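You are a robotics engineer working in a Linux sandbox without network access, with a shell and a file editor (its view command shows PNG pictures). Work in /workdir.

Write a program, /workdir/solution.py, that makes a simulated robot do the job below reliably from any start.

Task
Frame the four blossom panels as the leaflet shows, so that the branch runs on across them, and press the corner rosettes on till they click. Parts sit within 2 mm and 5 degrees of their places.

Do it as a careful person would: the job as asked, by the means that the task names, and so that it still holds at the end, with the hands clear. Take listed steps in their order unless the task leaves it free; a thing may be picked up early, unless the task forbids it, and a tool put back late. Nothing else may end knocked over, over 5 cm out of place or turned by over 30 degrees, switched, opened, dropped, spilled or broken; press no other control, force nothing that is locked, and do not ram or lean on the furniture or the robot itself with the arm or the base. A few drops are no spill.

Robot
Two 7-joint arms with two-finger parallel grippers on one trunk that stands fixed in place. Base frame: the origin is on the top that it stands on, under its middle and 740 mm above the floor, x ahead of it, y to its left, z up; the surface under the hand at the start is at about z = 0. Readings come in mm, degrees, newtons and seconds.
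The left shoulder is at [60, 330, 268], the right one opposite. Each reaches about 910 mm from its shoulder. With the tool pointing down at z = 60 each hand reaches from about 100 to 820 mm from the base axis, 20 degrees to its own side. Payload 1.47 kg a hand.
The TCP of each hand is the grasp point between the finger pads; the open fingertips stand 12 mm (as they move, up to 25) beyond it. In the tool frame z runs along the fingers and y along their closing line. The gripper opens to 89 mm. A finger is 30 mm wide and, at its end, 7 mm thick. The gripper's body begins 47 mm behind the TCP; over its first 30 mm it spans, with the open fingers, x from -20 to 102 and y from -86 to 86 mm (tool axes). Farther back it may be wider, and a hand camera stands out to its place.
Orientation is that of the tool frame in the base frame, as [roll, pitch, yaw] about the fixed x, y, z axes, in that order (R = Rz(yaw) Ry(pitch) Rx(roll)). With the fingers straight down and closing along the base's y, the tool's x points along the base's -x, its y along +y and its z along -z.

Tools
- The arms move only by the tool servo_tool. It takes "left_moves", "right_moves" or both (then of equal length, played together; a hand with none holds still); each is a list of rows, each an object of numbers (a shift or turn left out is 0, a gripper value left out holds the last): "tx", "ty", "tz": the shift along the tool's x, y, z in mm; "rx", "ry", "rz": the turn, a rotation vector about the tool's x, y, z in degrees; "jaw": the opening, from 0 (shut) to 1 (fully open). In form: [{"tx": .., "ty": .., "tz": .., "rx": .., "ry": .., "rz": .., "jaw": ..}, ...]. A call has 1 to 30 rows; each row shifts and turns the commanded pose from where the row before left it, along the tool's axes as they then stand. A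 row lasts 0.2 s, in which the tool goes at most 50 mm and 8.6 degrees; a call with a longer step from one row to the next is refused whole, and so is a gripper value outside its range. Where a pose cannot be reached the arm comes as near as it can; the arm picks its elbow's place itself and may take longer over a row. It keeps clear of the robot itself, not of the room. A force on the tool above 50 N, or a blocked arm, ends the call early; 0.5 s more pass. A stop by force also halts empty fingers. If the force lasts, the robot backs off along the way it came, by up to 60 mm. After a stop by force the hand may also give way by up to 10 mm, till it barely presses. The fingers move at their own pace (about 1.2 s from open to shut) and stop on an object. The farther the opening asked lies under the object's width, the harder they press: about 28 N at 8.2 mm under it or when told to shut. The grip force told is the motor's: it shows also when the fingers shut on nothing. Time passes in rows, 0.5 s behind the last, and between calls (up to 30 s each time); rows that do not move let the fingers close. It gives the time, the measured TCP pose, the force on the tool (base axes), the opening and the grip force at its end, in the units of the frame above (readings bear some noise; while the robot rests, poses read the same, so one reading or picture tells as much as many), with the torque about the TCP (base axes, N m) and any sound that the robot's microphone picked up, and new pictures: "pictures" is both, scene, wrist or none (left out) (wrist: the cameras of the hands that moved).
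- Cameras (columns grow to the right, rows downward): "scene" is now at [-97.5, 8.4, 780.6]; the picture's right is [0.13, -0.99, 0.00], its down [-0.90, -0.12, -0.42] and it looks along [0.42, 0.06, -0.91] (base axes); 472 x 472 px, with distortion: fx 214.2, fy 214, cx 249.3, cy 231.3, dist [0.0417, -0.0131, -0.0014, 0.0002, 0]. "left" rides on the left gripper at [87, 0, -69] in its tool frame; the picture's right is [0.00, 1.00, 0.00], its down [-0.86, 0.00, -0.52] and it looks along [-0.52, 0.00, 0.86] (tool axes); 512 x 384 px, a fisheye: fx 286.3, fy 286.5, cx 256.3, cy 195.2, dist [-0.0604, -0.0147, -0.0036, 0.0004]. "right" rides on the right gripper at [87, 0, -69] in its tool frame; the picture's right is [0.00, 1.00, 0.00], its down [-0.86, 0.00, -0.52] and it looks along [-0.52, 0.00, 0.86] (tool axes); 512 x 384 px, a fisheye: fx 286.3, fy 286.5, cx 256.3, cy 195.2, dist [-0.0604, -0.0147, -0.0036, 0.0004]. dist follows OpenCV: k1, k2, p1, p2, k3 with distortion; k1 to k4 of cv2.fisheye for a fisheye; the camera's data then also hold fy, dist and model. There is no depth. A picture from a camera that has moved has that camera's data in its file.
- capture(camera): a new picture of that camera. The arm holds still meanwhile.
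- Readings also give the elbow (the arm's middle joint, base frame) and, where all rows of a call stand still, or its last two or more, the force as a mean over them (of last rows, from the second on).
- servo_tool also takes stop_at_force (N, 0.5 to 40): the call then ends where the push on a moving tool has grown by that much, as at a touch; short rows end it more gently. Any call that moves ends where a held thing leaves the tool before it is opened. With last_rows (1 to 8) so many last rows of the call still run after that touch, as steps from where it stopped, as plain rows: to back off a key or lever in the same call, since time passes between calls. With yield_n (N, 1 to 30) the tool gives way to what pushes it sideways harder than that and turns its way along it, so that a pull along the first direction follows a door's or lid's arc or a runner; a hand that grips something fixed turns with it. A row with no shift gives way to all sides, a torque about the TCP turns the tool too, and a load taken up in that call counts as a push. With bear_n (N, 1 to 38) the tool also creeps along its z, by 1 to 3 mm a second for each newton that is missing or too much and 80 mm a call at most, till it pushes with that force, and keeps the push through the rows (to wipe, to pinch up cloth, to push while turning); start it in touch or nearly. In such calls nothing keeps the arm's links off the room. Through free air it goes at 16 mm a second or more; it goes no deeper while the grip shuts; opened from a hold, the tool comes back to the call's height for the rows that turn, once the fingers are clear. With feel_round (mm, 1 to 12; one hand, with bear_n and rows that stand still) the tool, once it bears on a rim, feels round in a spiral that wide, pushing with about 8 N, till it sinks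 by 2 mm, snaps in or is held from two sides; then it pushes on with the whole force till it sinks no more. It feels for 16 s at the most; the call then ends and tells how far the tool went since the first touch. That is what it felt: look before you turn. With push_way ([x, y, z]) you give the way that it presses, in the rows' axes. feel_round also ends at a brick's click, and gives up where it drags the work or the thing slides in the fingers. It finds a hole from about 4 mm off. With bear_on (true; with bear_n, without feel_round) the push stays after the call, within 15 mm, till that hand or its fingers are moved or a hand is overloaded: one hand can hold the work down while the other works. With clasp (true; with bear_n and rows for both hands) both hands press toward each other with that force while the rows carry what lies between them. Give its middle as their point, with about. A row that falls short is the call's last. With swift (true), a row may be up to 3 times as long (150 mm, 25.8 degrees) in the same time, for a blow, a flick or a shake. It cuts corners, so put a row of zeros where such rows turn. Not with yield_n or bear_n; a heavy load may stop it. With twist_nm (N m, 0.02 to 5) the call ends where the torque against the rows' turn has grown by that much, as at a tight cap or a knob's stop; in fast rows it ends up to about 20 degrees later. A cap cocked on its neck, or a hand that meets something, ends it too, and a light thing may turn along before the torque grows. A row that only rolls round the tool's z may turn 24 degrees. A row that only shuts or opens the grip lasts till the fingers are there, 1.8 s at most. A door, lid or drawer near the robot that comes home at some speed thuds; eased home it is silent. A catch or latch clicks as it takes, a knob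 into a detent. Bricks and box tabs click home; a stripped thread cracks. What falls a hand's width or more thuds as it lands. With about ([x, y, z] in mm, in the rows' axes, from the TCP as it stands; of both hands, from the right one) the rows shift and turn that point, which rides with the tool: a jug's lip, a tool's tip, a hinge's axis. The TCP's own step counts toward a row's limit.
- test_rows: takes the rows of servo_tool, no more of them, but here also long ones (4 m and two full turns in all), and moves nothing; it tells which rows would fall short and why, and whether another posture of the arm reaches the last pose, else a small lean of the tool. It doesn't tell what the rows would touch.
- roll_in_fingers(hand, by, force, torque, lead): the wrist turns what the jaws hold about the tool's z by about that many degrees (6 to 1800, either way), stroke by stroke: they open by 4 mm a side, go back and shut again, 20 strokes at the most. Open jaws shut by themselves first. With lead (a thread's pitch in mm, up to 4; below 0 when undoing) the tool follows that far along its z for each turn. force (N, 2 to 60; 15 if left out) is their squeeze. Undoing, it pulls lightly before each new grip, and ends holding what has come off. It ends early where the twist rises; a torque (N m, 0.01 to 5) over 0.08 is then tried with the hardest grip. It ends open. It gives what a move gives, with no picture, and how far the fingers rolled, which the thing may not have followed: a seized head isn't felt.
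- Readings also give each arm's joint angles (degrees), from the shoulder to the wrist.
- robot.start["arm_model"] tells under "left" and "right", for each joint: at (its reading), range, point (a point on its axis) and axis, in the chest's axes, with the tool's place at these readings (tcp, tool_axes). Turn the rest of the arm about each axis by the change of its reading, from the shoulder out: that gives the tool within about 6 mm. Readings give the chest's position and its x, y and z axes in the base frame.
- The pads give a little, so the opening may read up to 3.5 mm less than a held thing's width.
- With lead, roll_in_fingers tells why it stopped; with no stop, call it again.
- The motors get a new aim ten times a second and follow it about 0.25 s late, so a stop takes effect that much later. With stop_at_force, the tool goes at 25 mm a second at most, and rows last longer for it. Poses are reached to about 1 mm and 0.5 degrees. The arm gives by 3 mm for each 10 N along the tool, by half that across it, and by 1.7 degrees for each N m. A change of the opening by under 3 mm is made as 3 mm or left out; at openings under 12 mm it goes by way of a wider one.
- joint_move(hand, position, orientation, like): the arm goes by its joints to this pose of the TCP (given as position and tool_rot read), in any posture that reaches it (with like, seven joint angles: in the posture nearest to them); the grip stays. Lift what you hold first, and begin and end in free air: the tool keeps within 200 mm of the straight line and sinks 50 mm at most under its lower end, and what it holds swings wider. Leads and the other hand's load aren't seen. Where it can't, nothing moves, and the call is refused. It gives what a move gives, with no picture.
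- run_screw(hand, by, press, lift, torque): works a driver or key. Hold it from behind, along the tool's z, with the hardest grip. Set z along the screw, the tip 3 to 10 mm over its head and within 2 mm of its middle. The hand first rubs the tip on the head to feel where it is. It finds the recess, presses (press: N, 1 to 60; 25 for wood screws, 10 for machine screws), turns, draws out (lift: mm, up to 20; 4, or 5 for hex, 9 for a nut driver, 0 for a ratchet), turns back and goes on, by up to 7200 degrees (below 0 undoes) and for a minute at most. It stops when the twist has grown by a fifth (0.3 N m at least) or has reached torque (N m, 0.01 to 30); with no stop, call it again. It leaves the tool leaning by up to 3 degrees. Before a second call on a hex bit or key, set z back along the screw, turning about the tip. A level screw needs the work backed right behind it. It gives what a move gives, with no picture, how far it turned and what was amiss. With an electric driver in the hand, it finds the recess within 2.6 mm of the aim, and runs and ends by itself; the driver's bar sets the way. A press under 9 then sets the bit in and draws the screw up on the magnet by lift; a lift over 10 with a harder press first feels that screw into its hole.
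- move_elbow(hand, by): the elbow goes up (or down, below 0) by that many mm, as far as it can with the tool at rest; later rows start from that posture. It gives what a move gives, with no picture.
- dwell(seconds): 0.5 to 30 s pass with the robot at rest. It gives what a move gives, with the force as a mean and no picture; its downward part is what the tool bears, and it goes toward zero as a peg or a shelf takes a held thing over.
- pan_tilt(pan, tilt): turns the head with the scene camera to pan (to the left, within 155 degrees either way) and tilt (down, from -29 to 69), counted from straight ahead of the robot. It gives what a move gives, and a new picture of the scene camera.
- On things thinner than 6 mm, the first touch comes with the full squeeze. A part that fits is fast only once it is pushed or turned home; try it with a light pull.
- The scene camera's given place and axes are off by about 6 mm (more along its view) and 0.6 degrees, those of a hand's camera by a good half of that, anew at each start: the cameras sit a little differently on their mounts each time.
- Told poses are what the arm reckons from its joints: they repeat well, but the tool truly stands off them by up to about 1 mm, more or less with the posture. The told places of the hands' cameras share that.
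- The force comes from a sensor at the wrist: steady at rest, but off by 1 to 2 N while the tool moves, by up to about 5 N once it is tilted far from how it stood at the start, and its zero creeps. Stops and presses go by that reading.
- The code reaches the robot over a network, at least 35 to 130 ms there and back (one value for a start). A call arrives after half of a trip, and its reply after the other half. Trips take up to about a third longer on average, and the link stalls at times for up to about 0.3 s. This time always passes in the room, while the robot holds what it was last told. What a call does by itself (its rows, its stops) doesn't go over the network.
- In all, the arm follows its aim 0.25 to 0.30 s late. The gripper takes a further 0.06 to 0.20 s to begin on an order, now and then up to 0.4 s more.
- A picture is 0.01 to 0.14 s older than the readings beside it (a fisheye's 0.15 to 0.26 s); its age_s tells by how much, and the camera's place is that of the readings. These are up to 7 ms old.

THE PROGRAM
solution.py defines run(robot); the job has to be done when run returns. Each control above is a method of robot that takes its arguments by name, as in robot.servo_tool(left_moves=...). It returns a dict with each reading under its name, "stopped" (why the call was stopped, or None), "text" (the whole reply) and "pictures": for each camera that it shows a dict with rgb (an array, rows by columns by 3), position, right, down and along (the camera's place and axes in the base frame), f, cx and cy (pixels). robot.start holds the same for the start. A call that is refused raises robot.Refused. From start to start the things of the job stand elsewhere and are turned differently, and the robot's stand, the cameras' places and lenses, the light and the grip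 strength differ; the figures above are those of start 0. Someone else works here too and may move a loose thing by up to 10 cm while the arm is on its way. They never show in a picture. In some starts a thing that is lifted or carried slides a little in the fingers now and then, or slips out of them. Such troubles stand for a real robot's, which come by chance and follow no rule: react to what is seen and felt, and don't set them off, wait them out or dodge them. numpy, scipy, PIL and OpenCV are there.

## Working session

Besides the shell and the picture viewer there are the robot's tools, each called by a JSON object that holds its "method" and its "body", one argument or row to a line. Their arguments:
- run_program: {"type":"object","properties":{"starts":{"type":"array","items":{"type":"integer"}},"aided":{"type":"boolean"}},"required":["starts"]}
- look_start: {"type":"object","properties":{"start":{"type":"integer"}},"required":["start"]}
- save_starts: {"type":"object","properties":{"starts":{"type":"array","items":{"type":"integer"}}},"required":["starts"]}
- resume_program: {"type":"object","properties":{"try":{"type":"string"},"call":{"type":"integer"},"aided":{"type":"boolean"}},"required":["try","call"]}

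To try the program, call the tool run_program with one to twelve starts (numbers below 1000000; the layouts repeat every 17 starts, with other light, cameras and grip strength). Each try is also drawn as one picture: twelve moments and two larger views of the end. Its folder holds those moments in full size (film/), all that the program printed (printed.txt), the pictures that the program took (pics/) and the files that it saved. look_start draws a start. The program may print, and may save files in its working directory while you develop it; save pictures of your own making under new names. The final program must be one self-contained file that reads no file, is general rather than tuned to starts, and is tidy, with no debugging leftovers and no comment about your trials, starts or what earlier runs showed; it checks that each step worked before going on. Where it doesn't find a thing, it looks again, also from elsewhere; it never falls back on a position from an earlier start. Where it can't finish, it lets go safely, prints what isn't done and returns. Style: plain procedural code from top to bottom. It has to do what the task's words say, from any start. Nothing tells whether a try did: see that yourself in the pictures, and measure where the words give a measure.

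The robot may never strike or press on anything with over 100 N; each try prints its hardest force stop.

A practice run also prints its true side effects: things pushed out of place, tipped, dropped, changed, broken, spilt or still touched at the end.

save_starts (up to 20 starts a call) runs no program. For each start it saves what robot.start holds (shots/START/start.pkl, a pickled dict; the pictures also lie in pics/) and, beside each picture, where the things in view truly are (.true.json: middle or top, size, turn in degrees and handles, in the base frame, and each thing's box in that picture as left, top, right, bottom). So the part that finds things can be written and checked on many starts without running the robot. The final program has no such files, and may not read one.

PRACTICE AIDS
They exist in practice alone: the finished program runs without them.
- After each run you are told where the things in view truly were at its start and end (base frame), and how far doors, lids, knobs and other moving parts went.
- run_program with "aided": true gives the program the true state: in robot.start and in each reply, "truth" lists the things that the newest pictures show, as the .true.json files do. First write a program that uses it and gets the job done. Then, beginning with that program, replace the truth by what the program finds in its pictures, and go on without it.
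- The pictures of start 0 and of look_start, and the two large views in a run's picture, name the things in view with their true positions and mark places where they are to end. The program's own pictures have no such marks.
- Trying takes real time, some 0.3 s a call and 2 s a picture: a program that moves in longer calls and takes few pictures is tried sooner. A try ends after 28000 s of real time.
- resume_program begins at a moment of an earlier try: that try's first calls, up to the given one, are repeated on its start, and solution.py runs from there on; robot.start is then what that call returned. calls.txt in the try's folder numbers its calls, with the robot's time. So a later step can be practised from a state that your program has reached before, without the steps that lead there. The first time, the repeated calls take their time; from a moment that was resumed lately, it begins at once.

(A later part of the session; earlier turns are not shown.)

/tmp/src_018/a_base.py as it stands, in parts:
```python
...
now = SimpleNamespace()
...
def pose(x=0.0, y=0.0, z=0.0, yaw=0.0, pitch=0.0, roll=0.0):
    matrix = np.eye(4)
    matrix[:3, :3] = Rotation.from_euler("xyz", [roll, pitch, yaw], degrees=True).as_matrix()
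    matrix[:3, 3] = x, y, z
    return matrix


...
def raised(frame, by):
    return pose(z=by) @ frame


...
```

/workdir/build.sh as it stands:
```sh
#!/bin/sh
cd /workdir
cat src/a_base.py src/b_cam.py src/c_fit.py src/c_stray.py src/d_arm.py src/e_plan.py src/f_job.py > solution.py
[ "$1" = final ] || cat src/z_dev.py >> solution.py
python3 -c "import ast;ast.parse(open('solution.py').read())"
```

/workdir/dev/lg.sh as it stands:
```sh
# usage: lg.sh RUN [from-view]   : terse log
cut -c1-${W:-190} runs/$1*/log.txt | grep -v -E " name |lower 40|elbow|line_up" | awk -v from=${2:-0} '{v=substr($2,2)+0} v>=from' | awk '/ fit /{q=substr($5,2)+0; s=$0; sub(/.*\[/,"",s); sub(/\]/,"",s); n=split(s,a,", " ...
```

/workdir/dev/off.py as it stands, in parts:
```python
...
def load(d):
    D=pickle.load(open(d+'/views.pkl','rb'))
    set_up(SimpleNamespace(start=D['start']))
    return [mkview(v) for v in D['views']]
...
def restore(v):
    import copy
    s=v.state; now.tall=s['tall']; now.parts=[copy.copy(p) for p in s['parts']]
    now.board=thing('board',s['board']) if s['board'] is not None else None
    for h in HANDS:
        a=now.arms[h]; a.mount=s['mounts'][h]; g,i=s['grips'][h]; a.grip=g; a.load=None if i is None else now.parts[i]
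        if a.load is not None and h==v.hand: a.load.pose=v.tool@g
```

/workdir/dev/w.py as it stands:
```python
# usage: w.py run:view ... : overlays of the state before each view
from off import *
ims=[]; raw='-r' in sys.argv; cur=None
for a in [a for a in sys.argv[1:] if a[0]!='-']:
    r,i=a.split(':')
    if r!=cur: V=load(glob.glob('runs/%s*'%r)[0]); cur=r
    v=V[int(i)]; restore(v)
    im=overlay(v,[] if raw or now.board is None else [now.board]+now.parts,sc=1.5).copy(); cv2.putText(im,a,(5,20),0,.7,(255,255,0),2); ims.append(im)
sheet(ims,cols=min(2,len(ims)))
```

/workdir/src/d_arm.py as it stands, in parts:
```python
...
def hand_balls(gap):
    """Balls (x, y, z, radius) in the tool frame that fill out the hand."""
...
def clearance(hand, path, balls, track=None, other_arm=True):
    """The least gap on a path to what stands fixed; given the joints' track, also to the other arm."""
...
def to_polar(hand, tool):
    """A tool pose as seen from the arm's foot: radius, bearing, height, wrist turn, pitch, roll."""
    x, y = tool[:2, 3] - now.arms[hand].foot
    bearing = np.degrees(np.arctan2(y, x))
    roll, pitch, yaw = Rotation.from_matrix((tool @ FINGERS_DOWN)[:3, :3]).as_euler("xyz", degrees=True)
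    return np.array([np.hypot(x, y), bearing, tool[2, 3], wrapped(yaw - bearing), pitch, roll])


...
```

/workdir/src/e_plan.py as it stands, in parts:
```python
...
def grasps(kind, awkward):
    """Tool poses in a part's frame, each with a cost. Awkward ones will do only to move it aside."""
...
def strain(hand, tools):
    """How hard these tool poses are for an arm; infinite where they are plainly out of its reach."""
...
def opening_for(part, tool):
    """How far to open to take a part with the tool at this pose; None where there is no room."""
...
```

{"method": "run_program", "body": {
  "starts": [103,113,114,115,116,117,118,119],
  "aided": true
}}

```text
start 103: the program ran to its end; ended at 738 s after 544 calls; force stops 0; side effects: none; picture: runs/019_start103/film.png
truly, at the start (base frame, mm): frame back board middle [330.0, 150.0, 20.0], turned -90.0 degrees; white blossom panel middle [441.0, -141.0, 9.0], turned 83.0 degrees; pink blossom panel middle [237.0, -82.0, 9.0], turned -61.0 degrees; red blossom panel middle [435.0, -52.0, 9.0], turned 84.0 degrees; blue blossom panel middle [254.0, -214.0, 9.0], turned -94.0 degrees; long gilt moulding middle [302.0, 346.0, 10.0], turned 7.0 degrees; short gilt moulding middle [373.0, 597.0, 10.0], turned -12.0 degrees; long gilt moulding middle [247.0, 443.0, 10.0], turned -13.0 degrees; short gilt moulding middle [308.0, 531.0, 10.0], turned 2.0 degrees; corner rosette middle [572.0, -201.0, 8.0], turned 155.0 degrees; corner rosette middle [124.0, 34.0, 8.0], turned -116.0 degrees; corner rosette middle [219.0, -339.0, 8.0], turned 140.0 degrees; corner rosette middle [358.0, -278.0, 8.0], turned 89.0 degrees; leaflet middle [618.0, 207.0, 133.0], turned -91.0 degrees
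truly, at the end (base frame, mm): frame back board middle [329.0, 150.0, 20.0], turned -90.0 degrees; white blossom panel middle [329.0, 243.0, 18.0], turned -90.0 degrees; pink blossom panel middle [329.0, 180.0, 18.0], turned -90.0 degrees; red blossom panel middle [330.0, 118.0, 18.0], turned -90.0 degrees; blue blossom panel middle [327.0, 56.0, 18.0], turned -90.0 degrees; long gilt moulding middle [418.0, 149.0, 22.0], turned -90.0 degrees; short gilt moulding middle [329.0, 284.0, 22.0], turned 0.0 degrees; long gilt moulding middle [241.0, 149.0, 22.0], turned -90.0 degrees; short gilt moulding middle [330.0, 15.0, 22.0], turned 0.0 degrees; corner rosette middle [242.0, 15.0, 40.0], turned -136.0 degrees; corner rosette middle [241.0, 283.0, 40.0], turned 179.0 degrees; corner rosette middle [417.0, 284.0, 40.0], turned 45.0 degrees; corner rosette middle [418.0, 16.0, 40.0], turned 89.0 degrees
  738 v90 END cpu 35 {'panel': 4, 'long': 2, 'short': 2, 'rosette': 4}

start 113: the program ran to its end; ended at 679 s after 515 calls; force stops 0; side effects: none; picture: runs/019_start113/film.png
truly, at the start (base frame, mm): frame back board middle [330.0, -33.0, 20.0], turned -93.0 degrees; white blossom panel middle [472.0, -386.0, 9.0], turned -98.0 degrees; pink blossom panel middle [100.0, -189.0, 9.0], turned 105.0 degrees; red blossom panel middle [381.0, -273.0, 9.0], turned -83.0 degrees; blue blossom panel middle [195.0, -329.0, 9.0], turned -66.0 degrees; long gilt moulding middle [340.0, 150.0, 10.0], turned 0.0 degrees; short gilt moulding middle [343.0, 260.0, 10.0], turned 0.0 degrees; long gilt moulding middle [341.0, 205.0, 10.0], turned 5.0 degrees; short gilt moulding middle [139.0, 351.0, 10.0], turned 87.0 degrees; corner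 rosette middle [393.0, -490.0, 8.0], turned 53.0 degrees; corner rosette middle [306.0, -396.0, 8.0], turned 119.0 degrees; corner rosette middle [625.0, -423.0, 8.0], turned -172.0 degrees; corner rosette middle [530.0, -289.0, 8.0], turned -41.0 degrees; leaflet middle [610.0, -34.0, 133.0], turned -88.0 degrees
truly, at the end (base frame, mm): frame back board middle [330.0, -32.0, 20.0], turned -93.0 degrees; white blossom panel middle [335.0, 61.0, 18.0], turned -93.0 degrees; pink blossom panel middle [331.0, -1.0, 18.0], turned -93.0 degrees; red blossom panel middle [329.0, -62.0, 18.0], turned -93.0 degrees; blue blossom panel middle [322.0, -124.0, 18.0], turned -93.0 degrees; long gilt moulding middle [242.0, -28.0, 22.0], turned -93.0 degrees; short gilt moulding middle [337.0, 102.0, 22.0], turned -3.0 degrees; long gilt moulding middle [418.0, -37.0, 22.0], turned -93.0 degrees; short gilt moulding middle [171.0, 302.0, 10.0], turned 86.0 degrees; corner rosette middle [393.0, -490.0, 8.0], turned 53.0 degrees; corner rosette middle [306.0, -396.0, 8.0], turned 119.0 degrees; corner rosette middle [625.0, -423.0, 8.0], turned -172.0 degrees; corner rosette middle [530.0, -289.0, 8.0], turned -41.0 degrees
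Trouble: the panel does not sit in the fingers as it should
Trouble: the fingers missed the short
Trouble: no short found that a hand can take
Trouble: no short found that a hand can take
Trouble: no short found that a hand can take
Not done: 1 of 2 short parts are not in place.
Not done: 4 of 4 rosette parts are not in place.
  678 v83 END cpu 49 {'panel': 4, 'long': 2, 'short': 1, 'rosette': 0}

start 114: the program ran to its end; ended at 683 s after 503 calls; force stops 0; side effects: none; picture: runs/019_start114/film.png
truly, at the start (base frame, mm): frame back board middle [266.0, 99.0, 20.0], turned 32.0 degrees; white blossom panel middle [597.0, -146.0, 9.0], turned 119.0 degrees; pink blossom panel middle [333.0, -168.0, 9.0], turned -139.0 degrees; red blossom panel middle [541.0, -361.0, 9.0], turned 13.0 degrees; blue blossom panel middle [284.0, -416.0, 9.0], turned 108.0 degrees; long gilt moulding middle [391.0, 296.0, 10.0], turned 3.0 degrees; short gilt moulding middle [357.0, 429.0, 10.0], turned -3.0 degrees; long gilt moulding middle [395.0, 365.0, 10.0], turned 5.0 degrees; short gilt moulding middle [394.0, 571.0, 10.0], turned -108.0 degrees; corner rosette middle [532.0, -32.0, 8.0], turned 167.0 degrees; corner rosette middle [174.0, -169.0, 8.0], turned 6.0 degrees; corner rosette middle [365.0, -322.0, 8.0], turned -50.0 degrees; corner rosette middle [287.0, -289.0, 8.0], turned -18.0 degrees; leaflet middle [661.0, 148.0, 133.0], turned -90.0 degrees
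truly, at the end (base frame, mm): frame back board middle [266.0, 100.0, 20.0], turned 32.0 degrees; white blossom panel middle [344.0, 150.0, 18.0], turned -147.0 degrees; pink blossom panel middle [292.0, 117.0, 18.0], turned -148.0 degrees; red blossom panel middle [240.0, 83.0, 18.0], turned -147.0 degrees; blue blossom panel middle [185.0, 52.0, 18.0], turned -148.0 degrees; long gilt moulding middle [313.0, 25.0, 22.0], turned 32.0 degrees; short gilt moulding middle [379.0, 172.0, 22.0], turned -58.0 degrees; long gilt moulding middle [219.0, 175.0, 22.0], turned 33.0 degrees; short gilt moulding middle [153.0, 29.0, 22.0], turned 123.0 degrees; corner rosette middle [200.0, -46.0, 40.0], turned -102.0 degrees; corner rosette middle [426.0, 97.0, 40.0], turned 32.0 degrees; corner rosette middle [105.0, 102.0, 40.0], turned 34.0 degrees; corner rosette middle [332.0, 246.0, 40.0], turned 31.0 degrees
  682 v89 END cpu 35 {'panel': 4, 'long': 2, 'short': 2, 'rosette': 4}

start 115: the program ran to its end; ended at 744 s after 553 calls; force stops 0; side effects: none; picture: runs/019_start115/film.png
truly, at the start (base frame, mm): frame back board middle [367.0, 66.0, 20.0], turned 79.0 degrees; white blossom panel middle [348.0, -322.0, 9.0], turned -151.0 degrees; pink blossom panel middle [150.0, 36.0, 9.0], turned -156.0 degrees; red blossom panel middle [414.0, -192.0, 9.0], turned 96.0 degrees; blue blossom panel middle [184.0, -204.0, 9.0], turned -73.0 degrees; long gilt moulding middle [280.0, 470.0, 10.0], turned -168.0 degrees; short gilt moulding middle [330.0, 316.0, 10.0], turned 0.0 degrees; long gilt moulding middle [319.0, 269.0, 10.0], turned 3.0 degrees; short gilt moulding middle [265.0, 389.0, 10.0], turned -176.0 degrees; corner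 rosette middle [244.0, -365.0, 8.0], turned -44.0 degrees; corner rosette middle [528.0, -373.0, 8.0], turned 68.0 degrees; corner rosette middle [153.0, -76.0, 8.0], turned -15.0 degrees; corner rosette middle [332.0, -497.0, 8.0], turned 125.0 degrees; leaflet middle [607.0, 7.0, 133.0], turned -90.0 degrees
truly, at the end (base frame, mm): frame back board middle [367.0, 66.0, 20.0], turned 79.0 degrees; white blossom panel middle [385.0, 157.0, 18.0], turned -101.0 degrees; pink blossom panel middle [372.0, 96.0, 18.0], turned -101.0 degrees; red blossom panel middle [361.0, 36.0, 18.0], turned -101.0 degrees; blue blossom panel middle [346.0, -25.0, 18.0], turned -101.0 degrees; long gilt moulding middle [280.0, 83.0, 22.0], turned 79.0 degrees; short gilt moulding middle [340.0, -66.0, 22.0], turned -11.0 degrees; long gilt moulding middle [453.0, 48.0, 22.0], turned -101.0 degrees; short gilt moulding middle [393.0, 197.0, 22.0], turned 169.0 degrees; corner rosette middle [306.0, 214.0, 40.0], turned 122.0 degrees; corner rosette middle [479.0, 180.0, 40.0], turned 123.0 degrees; corner rosette middle [254.0, -49.0, 40.0], turned -12.0 degrees; corner rosette middle [427.0, -83.0, 40.0], turned 167.0 degrees
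  744 v93 END cpu 39 {'panel': 4, 'long': 2, 'short': 2, 'rosette': 4}

start 116: the program ran to its end; ended at 986 s after 1317 calls; force stops 1, the hardest at 50 N; side effects: none; picture: runs/019_start116/film.png
truly, at the start (base frame, mm): frame back board middle [357.0, 242.0, 20.0], turned 116.0 degrees; white blossom panel middle [211.0, -124.0, 9.0], turned -158.0 degrees; pink blossom panel middle [245.0, 39.0, 9.0], turned -139.0 degrees; red blossom panel middle [377.0, -127.0, 9.0], turned 31.0 degrees; blue blossom panel middle [76.0, 140.0, 9.0], turned -23.0 degrees; long gilt moulding middle [578.0, 284.0, 10.0], turned -50.0 degrees; short gilt moulding middle [761.0, 499.0, 10.0], turned -73.0 degrees; long gilt moulding middle [558.0, 400.0, 10.0], turned 142.0 degrees; short gilt moulding middle [700.0, 376.0, 10.0], turned -57.0 degrees; corner rosette middle [302.0, -291.0, 8.0], turned 56.0 degrees; corner rosette middle [45.0, -125.0, 8.0], turned 105.0 degrees; corner rosette middle [76.0, -53.0, 8.0], turned -77.0 degrees; corner rosette middle [137.0, -2.0, 8.0], turned 173.0 degrees; leaflet middle [650.0, -13.0, 133.0], turned -135.0 degrees
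truly, at the end (base frame, mm): frame back board middle [353.0, 233.0, 20.0], turned 120.0 degrees; white blossom panel middle [306.0, 314.0, 18.0], turned -60.0 degrees; pink blossom panel middle [337.0, 260.0, 18.0], turned -60.0 degrees; red blossom panel middle [369.0, 206.0, 18.0], turned -60.0 degrees; blue blossom panel middle [397.0, 151.0, 18.0], turned -60.0 degrees; long gilt moulding middle [429.0, 277.0, 22.0], turned -60.0 degrees; short gilt moulding middle [286.0, 349.0, 22.0], turned 30.0 degrees; long gilt moulding middle [276.0, 189.0, 22.0], turned 120.0 degrees; short gilt moulding middle [420.0, 117.0, 22.0], turned 30.0 degrees; corner rosette middle [344.0, 73.0, 40.0], turned 76.0 degrees; corner rosette middle [362.0, 393.0, 40.0], turned -149.0 degrees; corner rosette middle [209.0, 304.0, 40.0], turned -134.0 degrees; corner rosette middle [496.0, 161.0, 40.0], turned 166.0 degrees
Trouble: the rosette is not on its peg
Trouble: the fingers missed the rosette
Trouble: stopped in row 2 (left hand): the held thing left the tool; the commanded pose is now the measured one
Trouble: no rosette found that a hand can take
  986 v95 END cpu 63 {'panel': 4, 'long': 2, 'short': 2, 'rosette': 4}

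start 117: the program ran to its end; ended at 820 s after 603 calls; force stops 0; side effects: none; picture: runs/019_start117/film.png
truly, at the start (base frame, mm): frame back board middle [341.0, -5.0, 20.0], turned 95.0 degrees; white blossom panel middle [531.0, -380.0, 9.0], turned -176.0 degrees; pink blossom panel middle [391.0, -473.0, 9.0], turned 73.0 degrees; red blossom panel middle [502.0, -66.0, 9.0], turned 9.0 degrees; blue blossom panel middle [353.0, -299.0, 9.0], turned -63.0 degrees; long gilt moulding middle [351.0, 207.0, 10.0], turned 3.0 degrees; short gilt moulding middle [397.0, 327.0, 10.0], turned 0.0 degrees; long gilt moulding middle [400.0, 274.0, 10.0], turned 0.0 degrees; short gilt moulding middle [366.0, 390.0, 10.0], turned 178.0 degrees; corner rosette middle [232.0, -442.0, 8.0], turned 106.0 degrees; corner rosette middle [129.0, -18.0, 8.0], turned 51.0 degrees; corner rosette middle [529.0, -233.0, 8.0], turned -69.0 degrees; corner rosette middle [478.0, -194.0, 8.0], turned -89.0 degrees; leaflet middle [667.0, 84.0, 133.0], turned -91.0 degrees
truly, at the end (base frame, mm): frame back board middle [341.0, -4.0, 20.0], turned 95.0 degrees; white blossom panel middle [333.0, 89.0, 18.0], turned -85.0 degrees; pink blossom panel middle [338.0, 27.0, 18.0], turned -85.0 degrees; red blossom panel middle [344.0, -35.0, 18.0], turned -85.0 degrees; blue blossom panel middle [346.0, -97.0, 18.0], turned -85.0 degrees; long gilt moulding middle [253.0, -11.0, 22.0], turned 95.0 degrees; short gilt moulding middle [329.0, 130.0, 22.0], turned 5.0 degrees; long gilt moulding middle [428.0, 3.0, 22.0], turned -85.0 degrees; short gilt moulding middle [351.0, -138.0, 22.0], turned -175.0 degrees; corner rosette middle [264.0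, -145.0, 40.0], turned -176.0 degrees; corner rosette middle [417.0, 137.0, 40.0], turned 95.0 degrees; corner rosette middle [242.0, 122.0, 40.0], turned 6.0 degrees; corner rosette middle [439.0, -130.0, 40.0], turned -85.0 degrees
Trouble: stopped in row 4 (left hand): the held thing left the tool; the commanded pose is now the measured one
  820 v110 END cpu 49 {'panel': 4, 'long': 2, 'short': 2, 'rosette': 4}

start 118: the program ran to its end; ended at 571 s after 381 calls; force stops 0; side effects: none; picture: runs/019_start118/film.png
truly, at the start (base frame, mm): frame back board middle [276.0, 19.0, 20.0], turned -12.0 degrees; white blossom panel middle [482.0, -297.0, 9.0], turned 94.0 degrees; pink blossom panel middle [210.0, -188.0, 9.0], turned -89.0 degrees; red blossom panel middle [616.0, -153.0, 9.0], turned 79.0 degrees; blue blossom panel middle [248.0, -408.0, 9.0], turned -166.0 degrees; long gilt moulding middle [397.0, 197.0, 10.0], turned 174.0 degrees; short gilt moulding middle [423.0, 337.0, 10.0], turned 3.0 degrees; long gilt moulding middle [399.0, 262.0, 10.0], turned 2.0 degrees; short gilt moulding middle [379.0, 442.0, 10.0], turned -148.0 degrees; corner rosette middle [405.0, -507.0, 8.0], turned -136.0 degrees; corner rosette middle [370.0, -277.0, 8.0], turned 0.0 degrees; corner rosette middle [380.0, -422.0, 8.0], turned -114.0 degrees; corner rosette middle [555.0, -413.0, 8.0], turned 9.0 degrees; leaflet middle [664.0, 113.0, 133.0], turned -91.0 degrees
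truly, at the end (base frame, mm): frame back board middle [276.0, 19.0, 20.0], turned -12.0 degrees; white blossom panel middle [185.0, 39.0, 18.0], turned -12.0 degrees; pink blossom panel middle [246.0, 26.0, 18.0], turned -12.0 degrees; red blossom panel middle [616.0, -153.0, 9.0], turned 79.0 degrees; blue blossom panel middle [367.0, -2.0, 18.0], turned -12.0 degrees; long gilt moulding middle [397.0, 197.0, 10.0], turned 174.0 degrees; short gilt moulding middle [423.0, 337.0, 10.0], turned 3.0 degrees; long gilt moulding middle [399.0, 262.0, 10.0], turned 2.0 degrees; short gilt moulding middle [379.0, 442.0, 10.0], turned -148.0 degrees; corner rosette middle [405.0, -507.0, 8.0], turned -136.0 degrees; corner rosette middle [370.0, -277.0, 8.0], turned 0.0 degrees; corner rosette middle [380.0, -422.0, 8.0], turned -114.0 degrees; corner rosette middle [555.0, -413.0, 8.0], turned 9.0 degrees
Trouble: no panel found that a hand can take
Trouble: no panel found that a hand can take
Trouble: no panel found that a hand can take
Trouble: no panel found that a hand can take
Trouble: no panel found that a hand can take
Not done: 1 of 4 panel parts are not in place.
Not done: 2 of 2 long parts are not in place.
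Not done: 2 of 2 short parts are not in place.
Not done: 4 of 4 rosette parts are not in place.
  571 v75 END cpu 47 {'panel': 3, 'long': 0, 'short': 0, 'rosette': 0}

start 119: the program ran to its end; ended at 745 s after 787 calls; force stops 0; side effects: none; picture: runs/019_start119/film.png
truly, at the start (base frame, mm): frame back board middle [266.0, 78.0, 20.0], turned -93.0 degrees; white blossom panel middle [507.0, -244.0, 9.0], turned -65.0 degrees; pink blossom panel middle [294.0, -148.0, 9.0], turned -101.0 degrees; red blossom panel middle [458.0, 55.0, 9.0], turned -4.0 degrees; blue blossom panel middle [487.0, -407.0, 9.0], turned 150.0 degrees; long gilt moulding middle [302.0, 278.0, 10.0], turned -3.0 degrees; short gilt moulding middle [351.0, 408.0, 10.0], turned 180.0 degrees; long gilt moulding middle [274.0, 360.0, 10.0], turned -3.0 degrees; short gilt moulding middle [339.0, 559.0, 10.0], turned 98.0 degrees; corner rosette middle [270.0, -314.0, 8.0], turned 31.0 degrees; corner rosette middle [63.0, -172.0, 8.0], turned -54.0 degrees; corner rosette middle [159.0, -206.0, 8.0], turned -160.0 degrees; corner rosette middle [331.0, -226.0, 8.0], turned 110.0 degrees; leaflet middle [665.0, 125.0, 133.0], turned -89.0 degrees
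truly, at the end (base frame, mm): frame back board middle [264.0, 78.0, 20.0], turned -93.0 degrees; white blossom panel middle [270.0, 171.0, 18.0], turned -93.0 degrees; pink blossom panel middle [267.0, 108.0, 18.0], turned -93.0 degrees; red blossom panel middle [264.0, 47.0, 18.0], turned -93.0 degrees; blue blossom panel middle [257.0, -15.0, 18.0], turned -93.0 degrees; long gilt moulding middle [353.0, 73.0, 22.0], turned -93.0 degrees; short gilt moulding middle [257.0, -56.0, 22.0], turned 177.0 degrees; long gilt moulding middle [176.0, 82.0, 22.0], turned -93.0 degrees; short gilt moulding middle [272.0, 212.0, 22.0], turned -3.0 degrees; corner rosette middle [345.0, -60.0, 40.0], turned 43.0 degrees; corner rosette middle [184.0, 216.0, 40.0], turned -51.0 degrees; corner rosette middle [359.0, 207.0, 40.0], turned 179.0 degrees; corner rosette middle [169.0, -51.0, 40.0], turned 86.0 degrees
  745 v97 END cpu 44 {'panel': 4, 'long': 2, 'short': 2, 'rosette': 4}
```

```bash
cd /workdir; grep -B8 -A3 TROUBLE runs/019_start113/log.txt | cut -c1-220 | head -70
```

```text
  233 v31 PLAN blue [198.0, -326.0] ('direct', 4.4, 'left', 'gap', 61, 'shift', 1.0, 'pick', [670.0, -78.0, 33.0, 102.0, 12.0], 'put', [528.0, -60.0, 41.0, 57.0, 12.0])
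  240 v31   elbow left 55 51 30 72 -13 60 105 -> 55 50 30 72 -13 61 105 [7.0, 0.6, 30.3, -0.1, 0.1, -0.1] 
  243 v32    fit blue q1.00 [-0.6, -0.9, -0.0, 0.1, -0.1, 0.1]
  248 v32   lower 40.0 True [198.9, -327.0, 23.3] F [0.6, 0.1, 1.1] 
  249 v32   grip left
  252 v33    fit blue q0.00 [0.9, 0.1, -1.2, -0.0, -1.7, -0.0]
  252 v33    fit blue q0.00 [0.9, 0.1, -1.2, -0.0, -1.8, -0.0]
  252 v33    fit blue q0.00 [0.9, 0.1, -1.2, -0.0, -1.8, -0.0]
  252 v33 TROUBLE the panel does not sit in the fingers as it should
  253 v33   TEST ['left_moves'] 14 left hand would fall short: row 1, 2, 3, 4, 5, 6, 7, 12, 13, 14 (row 1: the arm would meet the other arm; short by 36.0 mm and 0.0 degrees; another posture of the arm reaches the last p
  253 v33   TEST ['left_moves'] 13 left hand would fall short: row 1, 2, 3, 4, 5, 6, 7, 12, 13 (row 1: the arm would meet the other arm; short by 36.0 mm and 0.0 degrees; another posture of the arm reaches the last pose)
  253 v33   TEST ['left_moves'] 16 left hand would fall short: row 1, 2, 3, 4, 5, 6, 7, 12, 13, 14, 15, 16 (row 1: the arm would meet the other arm; short by 38.0 mm and 0.0 degrees; another posture of the arm reaches th
--
  558 v73   off_seat short [0.3, 0.2] [-0.2, 0.2, -0.0, 0.0, -0.1, -0.0]
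  558 v73 DONE short
  558 v73   TEST ['left_moves'] 24 left hand would fall short: row 18, 19, 20, 21, 22 (row 18: the arm would meet the robot's body; short by 15.0 mm and 0.0 degrees; no clear posture reaches the last pose from here)
  558 v73   TEST ['left_moves'] 18 left hand would fall short: row 16, 17, 18 (row 16: the arm would meet the robot's body; short by 86.0 mm and 0.0 degrees; no clear posture reaches the last pose from here)
  558 v73 PLAN short [136.0, 351.0] ('relay', 9.2, 'left', 'gap', 39, 'shift', 72.0, 'pick', [123.0, 50.0, 40.0, -142.0, -42.0], 'put', [360.0, -4.0, 40.0, 64.0, -42.0])
  568 v73   elbow left 4 -98 -86 158 -47 110 -100 -> 4 -98 -86 158 -47 110 -100 [0.3, 0.2, 1.1, 0.1, 0.1, 0.0] 
  569 v74    fit short q1.00 [-0.5, -2.6, 0.4, -0.0, -0.0, -0.2]
  576 v74   lower 40.0 False [142.2, 422.3, 39.4] F [1.4, -1.1, 1.1] 
  578 v74 TROUBLE the fingers missed the short
  581 v74   elbow left 5 -97 -85 158 -46 110 -99 -> 5 -97 -85 158 -46 110 -99 [0.2, 0.0, 0.7, -0.0, 0.0, 0.3] 
  586 v74   elbow left 60 -76 -65 153 -61 88 -83 -> -16 -29 1 160 0 50 -134 [0.2, -0.4, 0.6, -0.1, -0.2, -0.0] 
  592 v75   elbow left -37 -31 23 159 15 51 -36 -> -14 -29 0 159 0 50 -24 [0.2, 0.5, 0.1, -0.0, -0.0, 0.0] 
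--
  607 v77   no travel right [620.0, 83.0, 140.0, -24.0, -0.0, -0.0]
  607 v77   no travel right [620.0, 83.0, 200.0, -24.0, -0.0, -0.0]
  607 v77   no travel right [565.0, 83.0, 260.0, -24.0, -0.0, -0.0]
  607 v77   no travel right [620.0, 83.0, 140.0, 86.0, 0.0, -0.0]
  607 v77   no travel right [620.0, 83.0, 200.0, 86.0, 0.0, -0.0]
  607 v77   no travel right [565.0, 83.0, 260.0, 86.0, 0.0, -0.0]
  607 v77 LOCATE short True [0.48, 0.99] [178.5, 300.8, 6.7] [38.8, 0.0, -93.4] 3
  607 v77 STRAY PLAN short None
  607 v77 TROUBLE no short found that a hand can take
  626 v78   elbow left -19 -34 34 159 23 53 -19 -> 14 -29 0 160 0 50 0 [-0.4, 0.0, 0.2, 0.0, 0.1, 0.0] 
  632 v79   elbow left -8 -32 22 159 15 51 98 -> 12 -29 1 160 1 50 109 [0.3, 0.0, -0.3, 0.0, 0.0, -0.0] 
  640 v80   elbow left -2 -61 -37 132 -33 101 41 -> -68 -41 -1 135 -1 86 2 [0.2, 1.2, 0.5, 0.2, -0.1, -0.1] 
--
  641 v80   TEST ['right_moves'] 24 right hand would fall short: row 24 (row 24: the arm would meet the other arm; short by 43.0 mm and 5.0 degrees; no clear posture reaches the last pose from here)
  641 v80   TEST ['right_moves'] 28 right hand would fall short: row 27, 28 (row 27: the arm would meet the other arm; short by 24.0 mm and 3.0 degrees; no clear posture reaches the last pose from here)
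  641 v80   TEST ['right_moves'] 27 right hand would fall short: row 27 (row 27: the arm would meet the other arm; short by 51.0 mm and 5.0 degrees; no clear posture reaches the last pose from here)
  641 v80   TEST ['right_moves'] 24 right hand would fall short: row 23, 24 (row 23: the arm would meet the other arm; short by 56.0 mm and 0.0 degrees; no clear posture reaches the last pose from here)
  641 v80   TEST ['right_moves'] 23 right hand would fall short: row 22, 23 (row 22: the arm would meet the other arm; short by 16.0 mm and 4.0 degrees; no clear posture reaches the last pose from here)
  641 v80   no travel right [522.0, 79.0, 260.0, 110.0, 0.0, -0.0]
  641 v80 LOCATE short True [0.85, 0.99] [178.0, 302.9, 6.9] [40.0, -0.0, -93.3] 3
  641 v80 STRAY PLAN short None
  641 v80 TROUBLE no short found that a hand can take
  663 v81   elbow left -25 -36 38 158 27 55 3 -> 12 -29 1 160 0 50 24 [-0.1, 0.2, 0.1, 0.0, -0.0, 0.1] 
  668 v82   elbow left -9 -32 23 159 15 51 122 -> 13 -29 0 160 0 50 134 [-0.3, -0.2, -0.2, 0.0, -0.0, 0.1] 
  677 v83   elbow left 5 -66 -38 131 -36 105 46 -> -68 -41 -1 135 -1 86 1 [-0.4, 0.1, 0.1, 0.2, 0.1, -0.0] 
--
  678 v83   no travel right [620.0, 79.0, 140.0, 24.0, 0.0, -0.0]
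  678 v83   no travel right [584.0, 79.0, 200.0, 24.0, 0.0, -0.0]
  678 v83   no travel right [524.0, 79.0, 260.0, 24.0, 0.0, -0.0]
  678 v83   no travel right [620.0, 79.0, 140.0, 134.0, 0.0, -0.0]
  678 v83   no travel right [584.0, 79.0, 200.0, 134.0, 0.0, -0.0]
  678 v83   no travel right [524.0, 79.0, 260.0, 134.0, 0.0, -0.0]
  678 v83 LOCATE short True [0.7, 0.99] [178.0, 302.1, 7.0] [-39.7, -0.1, 85.9] 3
  678 v83 STRAY PLAN short None
  678 v83 TROUBLE no short found that a hand can take
  678 v83 END cpu 49 {'panel': 4, 'long': 2, 'short': 1, 'rosette': 0}
```

```bash
cd /workdir && grep -E "PLAN|parts|TROUBLE|LOCATE" runs/019_start118/log.txt | cut -c1-420 | head -12; grep -c TEST runs/019_start118/log.txt
```

```text
  111 v15 parts [('long', 397.0, 196.0, 0.0, -6), ('long', 399.0, 261.0, 0.0, 2), ('white', 482.0, -297.0, 1.0, -176), ('red', 618.0, -154.0, 0.0, 169), ('pink', 210.0, -189.0, 0.0, 1), ('blue', 248.0, -408.0, 0.0, -75), ('short', 378.0, 441.0, 0.0, 32), ('short', 423.0, 337.0, 1.0, 3), ('rosette', 556.0, -414.0, 0.0, -75), ('rosette', 380.0, -423.0, 0.0, -79), ('rosette', 369.0, -278.0, 0.0, -96), ('rosette', 406.0,
  126 v15 PLAN blue [248.0, -408.0] ('direct', 4.7, 'right', 'gap', 61, 'shift', 1.0, 'pick', [204.0, -23.0, 33.0, -53.0, 12.0], 'put', [452.0, 47.0, 41.0, 31.0, 12.0])
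  176 v21 PLAN pink [210.0, -189.0] ('direct', 1.8, 'left', 'gap', 61, 'shift', 4.0, 'pick', [540.0, -74.0, 30.0, 75.0, -0.0], 'put', [359.0, -59.0, 39.0, 137.0, 0.0])
  232 v27 PLAN white [482.0, -297.0] ('relay', 1.0, 'right', 'gap', 61, 'shift', 18.0, 'pick', [406.0, 5.0, 30.0, -1.0, -0.0], 'put', [439.0, 9.0, 30.0, -101.0, 0.0])
  268 v29 PLAN white [494.0, -280.0] ('direct', 0.1, 'right', 'gap', 61, 'shift', 18.0, 'pick', [434.0, 4.0, 30.0, 84.0, 0.0], 'put', [371.0, 71.0, 39.0, 7.0, -0.0])
  305 v35 PLAN red [618.0, -154.0] None
  305 v35 TROUBLE no panel found that a hand can take
  362 v45 parts [('long', 397.0, 196.0, 1.0, -6), ('long', 399.0, 261.0, 0.0, 2), ('red', 618.0, -153.0, 1.0, 170), ('short', 379.0, 441.0, 1.0, 32), ('short', 424.0, 337.0, 0.0, 3), ('rosette', 556.0, -413.0, -0.0, -84), ('rosette', 380.0, -422.0, 0.0, -80), ('rosette', 369.0, -277.0, 1.0, -73), ('rosette', 405.0, -507.0, 0.0, -107)]
  362 v45 PLAN red [618.0, -153.0] None
  362 v45 TROUBLE no panel found that a hand can take
  430 v55 parts [('long', 397.0, 197.0, 0.0, -6), ('long', 399.0, 261.0, 0.0, 2), ('red', 618.0, -153.0, 0.0, 169), ('short', 379.0, 441.0, 0.0, 32), ('short', 423.0, 337.0, 0.0, 3), ('rosette', 406.0, -506.0, 0.0, -108), ('rosette', 556.0, -414.0, 0.0, -101), ('rosette', 370.0, -276.0, -0.0, -69), ('rosette', 379.0, -423.0, 0.0, -92)]
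  430 v55 PLAN red [618.0, -153.0] None
3
```

```bash
cd /workdir && ./build.sh final && cat > dev/t.py <<'E'
from sim import *
V=load('runs/019_start118'); v=V[35]; restore(v); now.read=v.read
print([ (t['centre'],t['yaw'],t['size']) for w in V[:10] for t in w.read['truth'] if 'leaf' in t['name']][:1])
print(now.tall[-1][:6].round(2))
p=[p for p in now.parts if p.name=='red'][0]
for g,c in grasps('panel',True):
    T=p.pose@g
    for h in ['right']:
        s=strain(h,T)
        if np.isfinite(s) and g[2,3]<40:
            cl=clearance(h,[T,raised(T,55)],hand_balls(61)),clearance(h,[T,raised(T,55)],hand_balls(54))
            if cl[1]>-8: print(h,to_polar(h,T).round(),g[:3,3].round(),'%.1f'%s,opening_for(p,T),np.round(cl))
E
python3 dev/t.py; python3 dev/w.py 019_start118:2 019_start118:3 019_start118:7 019_start118:6 -r
```

```text
[([664.0, 113.0, 133.0], -91.0, [420.0, 193.0, 265.0])]
[[  -0.     -0.     -1.      0.  ]
 [   0.94   -0.01    0.33 -717.28]
 [   0.      0.      1.   -265.  ]
 [  -0.94    0.01    0.33  535.06]
 [  -0.01   -1.      0.    -92.04]
 [   0.01    1.     -0.   -327.96]]
right [565.  19.  34. 150.  24.   0.] [24.  0. 34.] 0.9 61 [-6. -6.]
right [565.  19.  37. 150.  24.   0.] [24.  0. 37.] 0.9 61 [-5. -5.]
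right [553.  19.  33. 150.  12.   0.] [37.  0. 32.] 0.9 61 [-6. -3.]
right [553.  19.  36. 150.  12.   0.] [37.  0. 35.] 0.9 61 [-6. -3.]
right [549.  20.  34. 149.  24.   0.] [42.  0. 34.] 0.8 61 [-7. -4.]
right [549.  20.  37. 149.  24.   0.] [42.  0. 37.] 0.8 61 [-7. -4.]
right [542.  20.  30. 149.  -0.   0.] [50.  0. 30.] 1.0 61 [-8. -4.]
right [542.  20.  33. 149.  -0.   0.] [50.  0. 33.] 1.0 61 [-8. -4.]
right [538.  20.  33. 149.  12.   0.] [55.  0. 32.] 0.9 61 [-4. -3.]
right [538.  20.  36. 149.  12.   0.] [55.  0. 35.] 0.9 61 [-3. -2.]
right [534.  21.  34. 148.  24.   0.] [60.  0. 34.] 0.8 61 [2. 4.]
right [534.  21.  37. 148.  24.   0.] [60.  0. 37.] 0.8 61 [2. 5.]
right [559.  19.  35. -30. -30.  -0.] [30. -0. 34.] 0.0 61 [-5. -2.]
right [559.  19.  38. -30. -30.  -0.] [30. -0. 37.] 0.0 61 [-5. -2.]
right [556.  19.  34. -30. -42.  -0.] [34. -0. 34.] 0.0 61 [-6. -3.]
right [556.  19.  37. -30. -42.  -0.] [34. -0. 37.] 0.0 61 [-6. -3.]
right [554.  19.  33. -30. -52.  -0.] [36. -0. 33.] 0.0 61 [-7. -4.]
right [554.  19.  36. -30. -52.  -0.] [36. -0. 36.] 0.0 61 [-7. -4.]
right [572.  18.  38. -29. -30.  -0.] [16. -0. 37.] 0.0 61 [-8. -8.]
right [568.  18.  34. -30. -42.  -0.] [20. -0. 34.] 0.0 61 [-4. -0.]
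right [568.  18.  37. -30. -42.  -0.] [20. -0. 37.] 0.0 61 [-4. -0.]
right [566.  19.  33. -30. -52.  -0.] [22. -0. 33.] 0.0 61 [-5. -1.]
right [566.  19.  36. -30. -52.  -0.] [22. -0. 36.] 0.0 61 [-5. -1.]
right [581.  18.  36. -29. -52.  -0.] [ 4. -0. 36.] 0.0 61 [-8. -7.]
right [550.  20.  33. -31. -15.  -0.] [40. -0. 33.] 0.0 61 [-6. -3.]
right [551.  20.  36. -31. -15.  -0.] [40. -0. 36.] 0.0 61 [-6. -3.]
right [546.  20.  35. -31. -30.  -0.] [46. -0. 34.] 0.0 61 [-8. -5.]
right [546.  20.  38. -31. -30.  -0.] [46. -0. 37.] 0.0 61 [-7. -5.]
right [542.  20.  34. -31. -42.  -0.] [50. -0. 34.] 0.0 61 [-3. -2.]
right [542.  20.  37. -31. -42.  -0.] [50. -0. 37.] 0.0 61 [-2. -1.]
right [540.  20.  33. -31. -52.  -0.] [52. -0. 33.] 0.0 61 [0. 1.]
right [540.  20.  36. -31. -52.  -0.] [52. -0. 36.] 0.0 61 [1. 2.]
right [542.  20.  30. -31.   0.  -0.] [50. -0. 30.] 0.0 61 [-8. -4.]
right [542.  20.  33. -31.   0.  -0.] [50. -0. 33.] 0.0 61 [-8. -4.]
right [537.  20.  33. -32. -15.  -0.] [56. -0. 33.] 0.0 61 [-2. -1.]
right [537.  20.  36. -32. -15.  -0.] [56. -0. 36.] 0.0 61 [-1. -0.]
right [532.  21.  35. -32. -30.  -0.] [62. -0. 34.] 0.0 61 [2. 6.]
right [532.  21.  38. -32. -30.  -0.] [62. -0. 37.] 0.0 61 [2. 6.]
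right [529.  21.  34. -32. -42.  -0.] [66. -0. 34.] 0.0 61 [2. 6.]
right [529.  21.  37. -32. -42.  -0.] [66. -0. 37.] 0.0 61 [3. 6.]
right [526.  21.  33. -32. -52.  -0.] [68. -0. 33.] 0.0 61 [2. 6.]
right [526.  21.  36. -32. -52.  -0.] [68. -0. 36.] 0.0 61 [2. 6.]
```

View /workdir/dev/a.png

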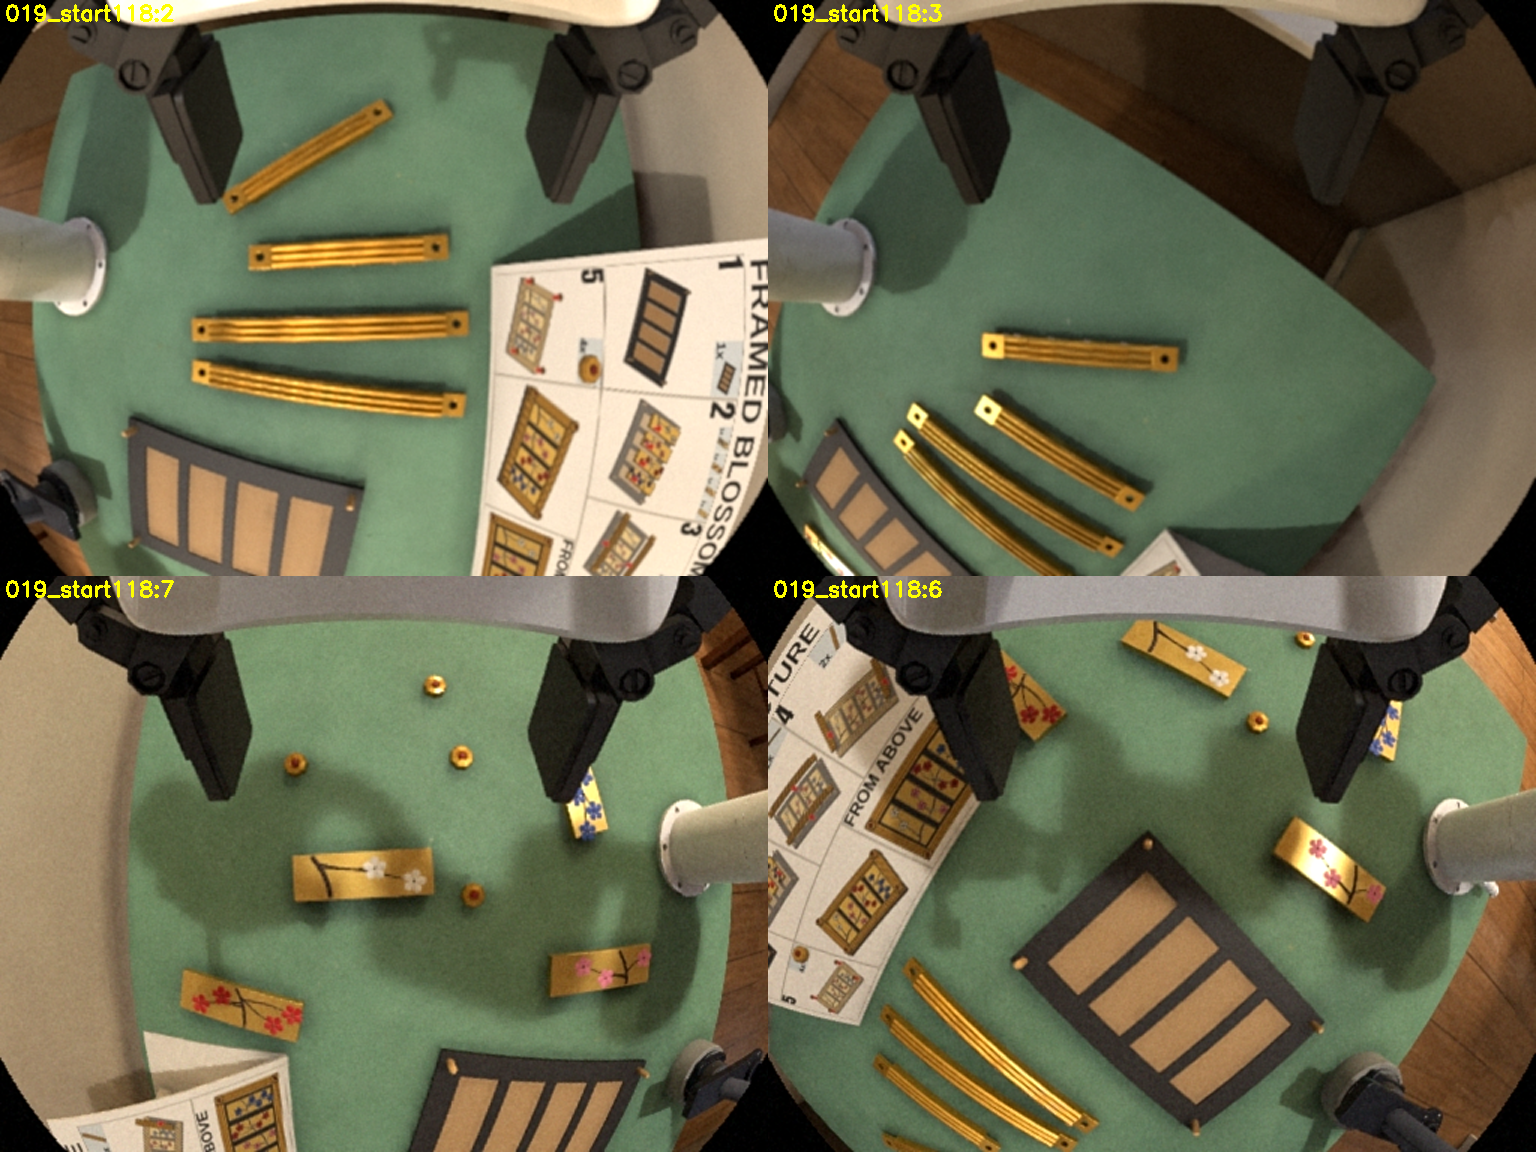

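```bash
cd /workdir && sh dev/lg.sh 019_start116 70 | grep -v -E "TEST|no travel" | cut -c1-200 | head -80; grep -c TEST runs/019_start116/log.txt
```

```text
  513 v70   lower 10.0 False [492.5, 160.5, 60.9] F [-0.6, 0.4, 2.4] 
  514 v71   off_seat rosette [0.7, 2.8] [0.1, 0.7, 2.8, 0.1, 0.1, -0.1]
  528 v72   !! left stopped in row 21 (left hand): the force on the tool changed by as much as was asked; the commanded pose now lies on the row's line, as far along as the tool got snap [49
  528 v72   lower 43.0 True [496.6, 158.4, 71.6] F [-1.0, 0.4, 1.6] snap
  529 v72   press (np.float64(47.19087488599587), 'snap')
  529 v72 DONE rosette
  529 v72 PLAN rosette [44.0, -126.0] ('direct', 0.1, 'left', 'gap', 39, 'shift', 0.0, 'pick', [456.0, -92.0, 27.0, 22.0, 0.0], 'put', [324.0, 13.0, 59.0, -9.0, 0.0])
  541 v73    fit rosette q1.00 [-2.0, -0.5, -0.0, 0.0, 0.0, 14.5]
  541 v73    fit rosette q1.00 [-1.8, -1.0, -0.0, -0.0, 0.0, -15.2]
  541 v73 PLAN rosette [44.0, -124.0] ('direct', 0.1, 'left', 'gap', 39, 'shift', 0.0, 'pick', [454.0, -92.0, 27.0, -8.0, 0.0], 'put', [324.0, 13.0, 59.0, -9.0, 0.0])
  545 v74    fit rosette q1.00 [0.2, 0.2, 0.1, 0.0, 0.0, -15.2]
  545 v74    fit rosette q1.00 [0.1, 0.3, 0.1, 0.0, 0.0, 14.2]
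  554 v74   grip left
  569 v77   lower 10.0 True [374.3, 399.9, 60.1] F [0.0, 0.7, 0.8] 
  570 v78   off_seat rosette [0.5, 2.7] [0.5, 0.2, 2.6, -0.3, -0.2, 0.0]
  584 v79   !! left stopped in row 19 (left hand): the force on the tool changed by as much as was asked; the commanded pose now lies on the row's line, as far along as the tool got snap [37
  584 v79   lower 43.0 True [376.4, 400.1, 71.5] F [-1.2, -0.3, 3.7] snap
  585 v79   press (np.float64(47.24041108116292), 'snap')
  585 v79 DONE rosette
  585 v79 PLAN rosette [75.0, -54.0] ('relay', 2.7, 'left', 'gap', 39, 'shift', 8.0, 'pick', [392.0, -88.0, 30.0, -17.0, 12.0], 'put', [317.0, -71.0, 30.0, 11.0, 12.0])
  598 v80    fit rosette q1.00 [-1.6, -0.7, 0.3, -0.0, 0.0, 5.7]
  598 v80    fit rosette q1.00 [-1.7, -0.3, 0.3, -0.0, 0.0, -9.1]
  598 v80    fit rosette q1.00 [-1.4, -1.1, 0.3, -0.0, 0.0, 15.6]
  607 v80   grip left
  619 v81   lower 27.0 False [163.0, 30.6, 32.0] F [-0.2, 1.2, 5.0] 
  630 v81 PLAN rosette [159.0, 38.0] ('direct', 4.5, 'right', 'gap', 39, 'shift', 0.0, 'pick', [381.0, 75.0, 30.0, -0.0, 12.0], 'put', [671.0, 76.0, 62.0, -118.0, 12.0])
  644 v82    fit rosette q1.00 [1.7, -0.8, 0.3, -0.0, -0.0, -14.1]
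  644 v82    fit rosette q1.00 [1.9, 0.1, 0.2, -0.0, -0.0, 14.0]
  653 v82   grip right
  668 v85   lower 10.0 True [217.9, 322.6, 65.7] F [-0.5, -0.3, 0.1] 
  669 v86   off_seat rosette [0.2, 5.7] [-0.1, -0.2, 5.6, 0.4, 0.1, 0.0]
  678 v87   lower 10.0 False [216.8, 320.8, 63.5] F [2.0, 1.9, 1.9] 
  679 v88   off_seat rosette [1.1, 2.8] [-0.4, 1.1, 2.7, -0.5, 0.1, -0.1]
  702 v89   !! right None snap [221.4, 321.2, 70.2] 2
  707 v89   lower 43.0 True [226.0, 327.2, 68.0] F [0.0, -1.5, 3.1] 
  708 v89   press (np.float64(44.229494812859116), '')
  733 v89   lower 43.0 False [230.7, 334.5, 60.2] F [3.6, 4.5, 24.8] 
  734 v89   press (np.float64(36.42949481285912), '')
  734 v89 TROUBLE the rosette is not on its peg
  770 v92 LOCATE rosette True [0.37, 0.87] [211.2, 309.9, 36.2] [-25.6, 0.7, 45.0] 3
  816 v92   !! right stopped in row 16 (right hand): the force on the tool passed its limit at 50 N (the readings are from after the stop); the commanded pose is now the measured one None [2
  816 v92 TROUBLE stopped in row 16 (right hand): the force on the tool passed its limit at 50 N (the readings are from after the stop); the commanded pose is now the measured one
  826 v92 STRAY PLAN rosette (12.0, 'left', 'gap', 39, 'grasp', [6.0, -0.0, 31.0], 'pick', [146.0, -2.0, 64.0, -154.0, -38.0, 33.0])
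  853 v92 TROUBLE the fingers missed the rosette
  854 v92   !! left stopped in row 2 (left hand): the held thing left the tool; the commanded pose is now the measured one None [207.1, 322.4, 99.7] 2
  854 v92 TROUBLE stopped in row 2 (left hand): the held thing left the tool; the commanded pose is now the measured one
  883 v95 LOCATE rosette True [0.36, 0.87] [210.8, 305.1, 36.6] [-30.9, -0.6, 112.2] 3
  947 v95   lower 43.0 True [223.6, 304.4, 68.1] F [0.2, 0.3, 2.4] 
  948 v95   press (np.float64(46.05547271331804), '')
  978 v95   lower 43.0 True [226.8, 304.5, 67.2] F [0.2, 0.3, 3.1] 
  978 v95   press (np.float64(45.15547271331805), '')
  978 v95 TROUBLE no rosette found that a hand can take
  986 v95 END cpu 63 {'panel': 4, 'long': 2, 'short': 2, 'rosette': 4}
561
```

```bash
cd /workdir && grep -A6 -B3 TROUBLE runs/019_start117/log.txt | grep -v -E "TEST|no travel" | cut -c1-200; grep LOCATE runs/019_start117/log.txt; python3 dev/w.py 019_start113:74 019_start113:75 019_start113:33 019_start113:32
```

```text
  373 v50   lower 40.0 False [449.5, 274.6, 35.3] F [0.0, -0.7, 0.9] 
  374 v50   grip left
  376 v50   !! left stopped in row 4 (left hand): the held thing left the tool; the commanded pose is now the measured one None [449.3, 274.6, 90.9] 4
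  376 v50 TROUBLE stopped in row 4 (left hand): the held thing left the tool; the commanded pose is now the measured one
  392 v52   elbow left -15 -19 24 150 10 48 126 -> 8 -17 2 150 1 47 133 [-0.1, 0.3, -0.1, -0.1, -0.1, 0.1] 
  400 v53   elbow left -3 -61 -37 132 -32 101 40 -> -68 -41 -1 135 -1 86 1 [0.1, 0.0, 0.3, -0.2, 0.1, 0.0] 
  414 v53   elbow right 26 45 50 83 -35 69 106 -> 60 34 1 85 0 61 86 [0.4, -0.5, -0.3, 0.2, -0.1, 0.0] 
  419 v54   elbow right 45 35 20 85 -13 62 -16 -> 60 34 1 85 -1 62 -24 [0.3, -0.3, -0.2, 0.2, -0.1, -0.1] 
  425 v55   elbow right 43 36 23 85 -14 63 -126 -> 60 34 1 85 0 61 -134 [0.2, -0.3, -0.5, 0.1, -0.1, 0.0] 
  426 v56 LOCATE long True [0.93, 1.0] [400.7, 272.3, 0.6] [0.1, 0.2, 1.3] 6
  426 v56 LOCATE long True [0.93, 1.0] [400.7, 272.3, 0.6] [0.1, 0.2, 1.3] 6
```

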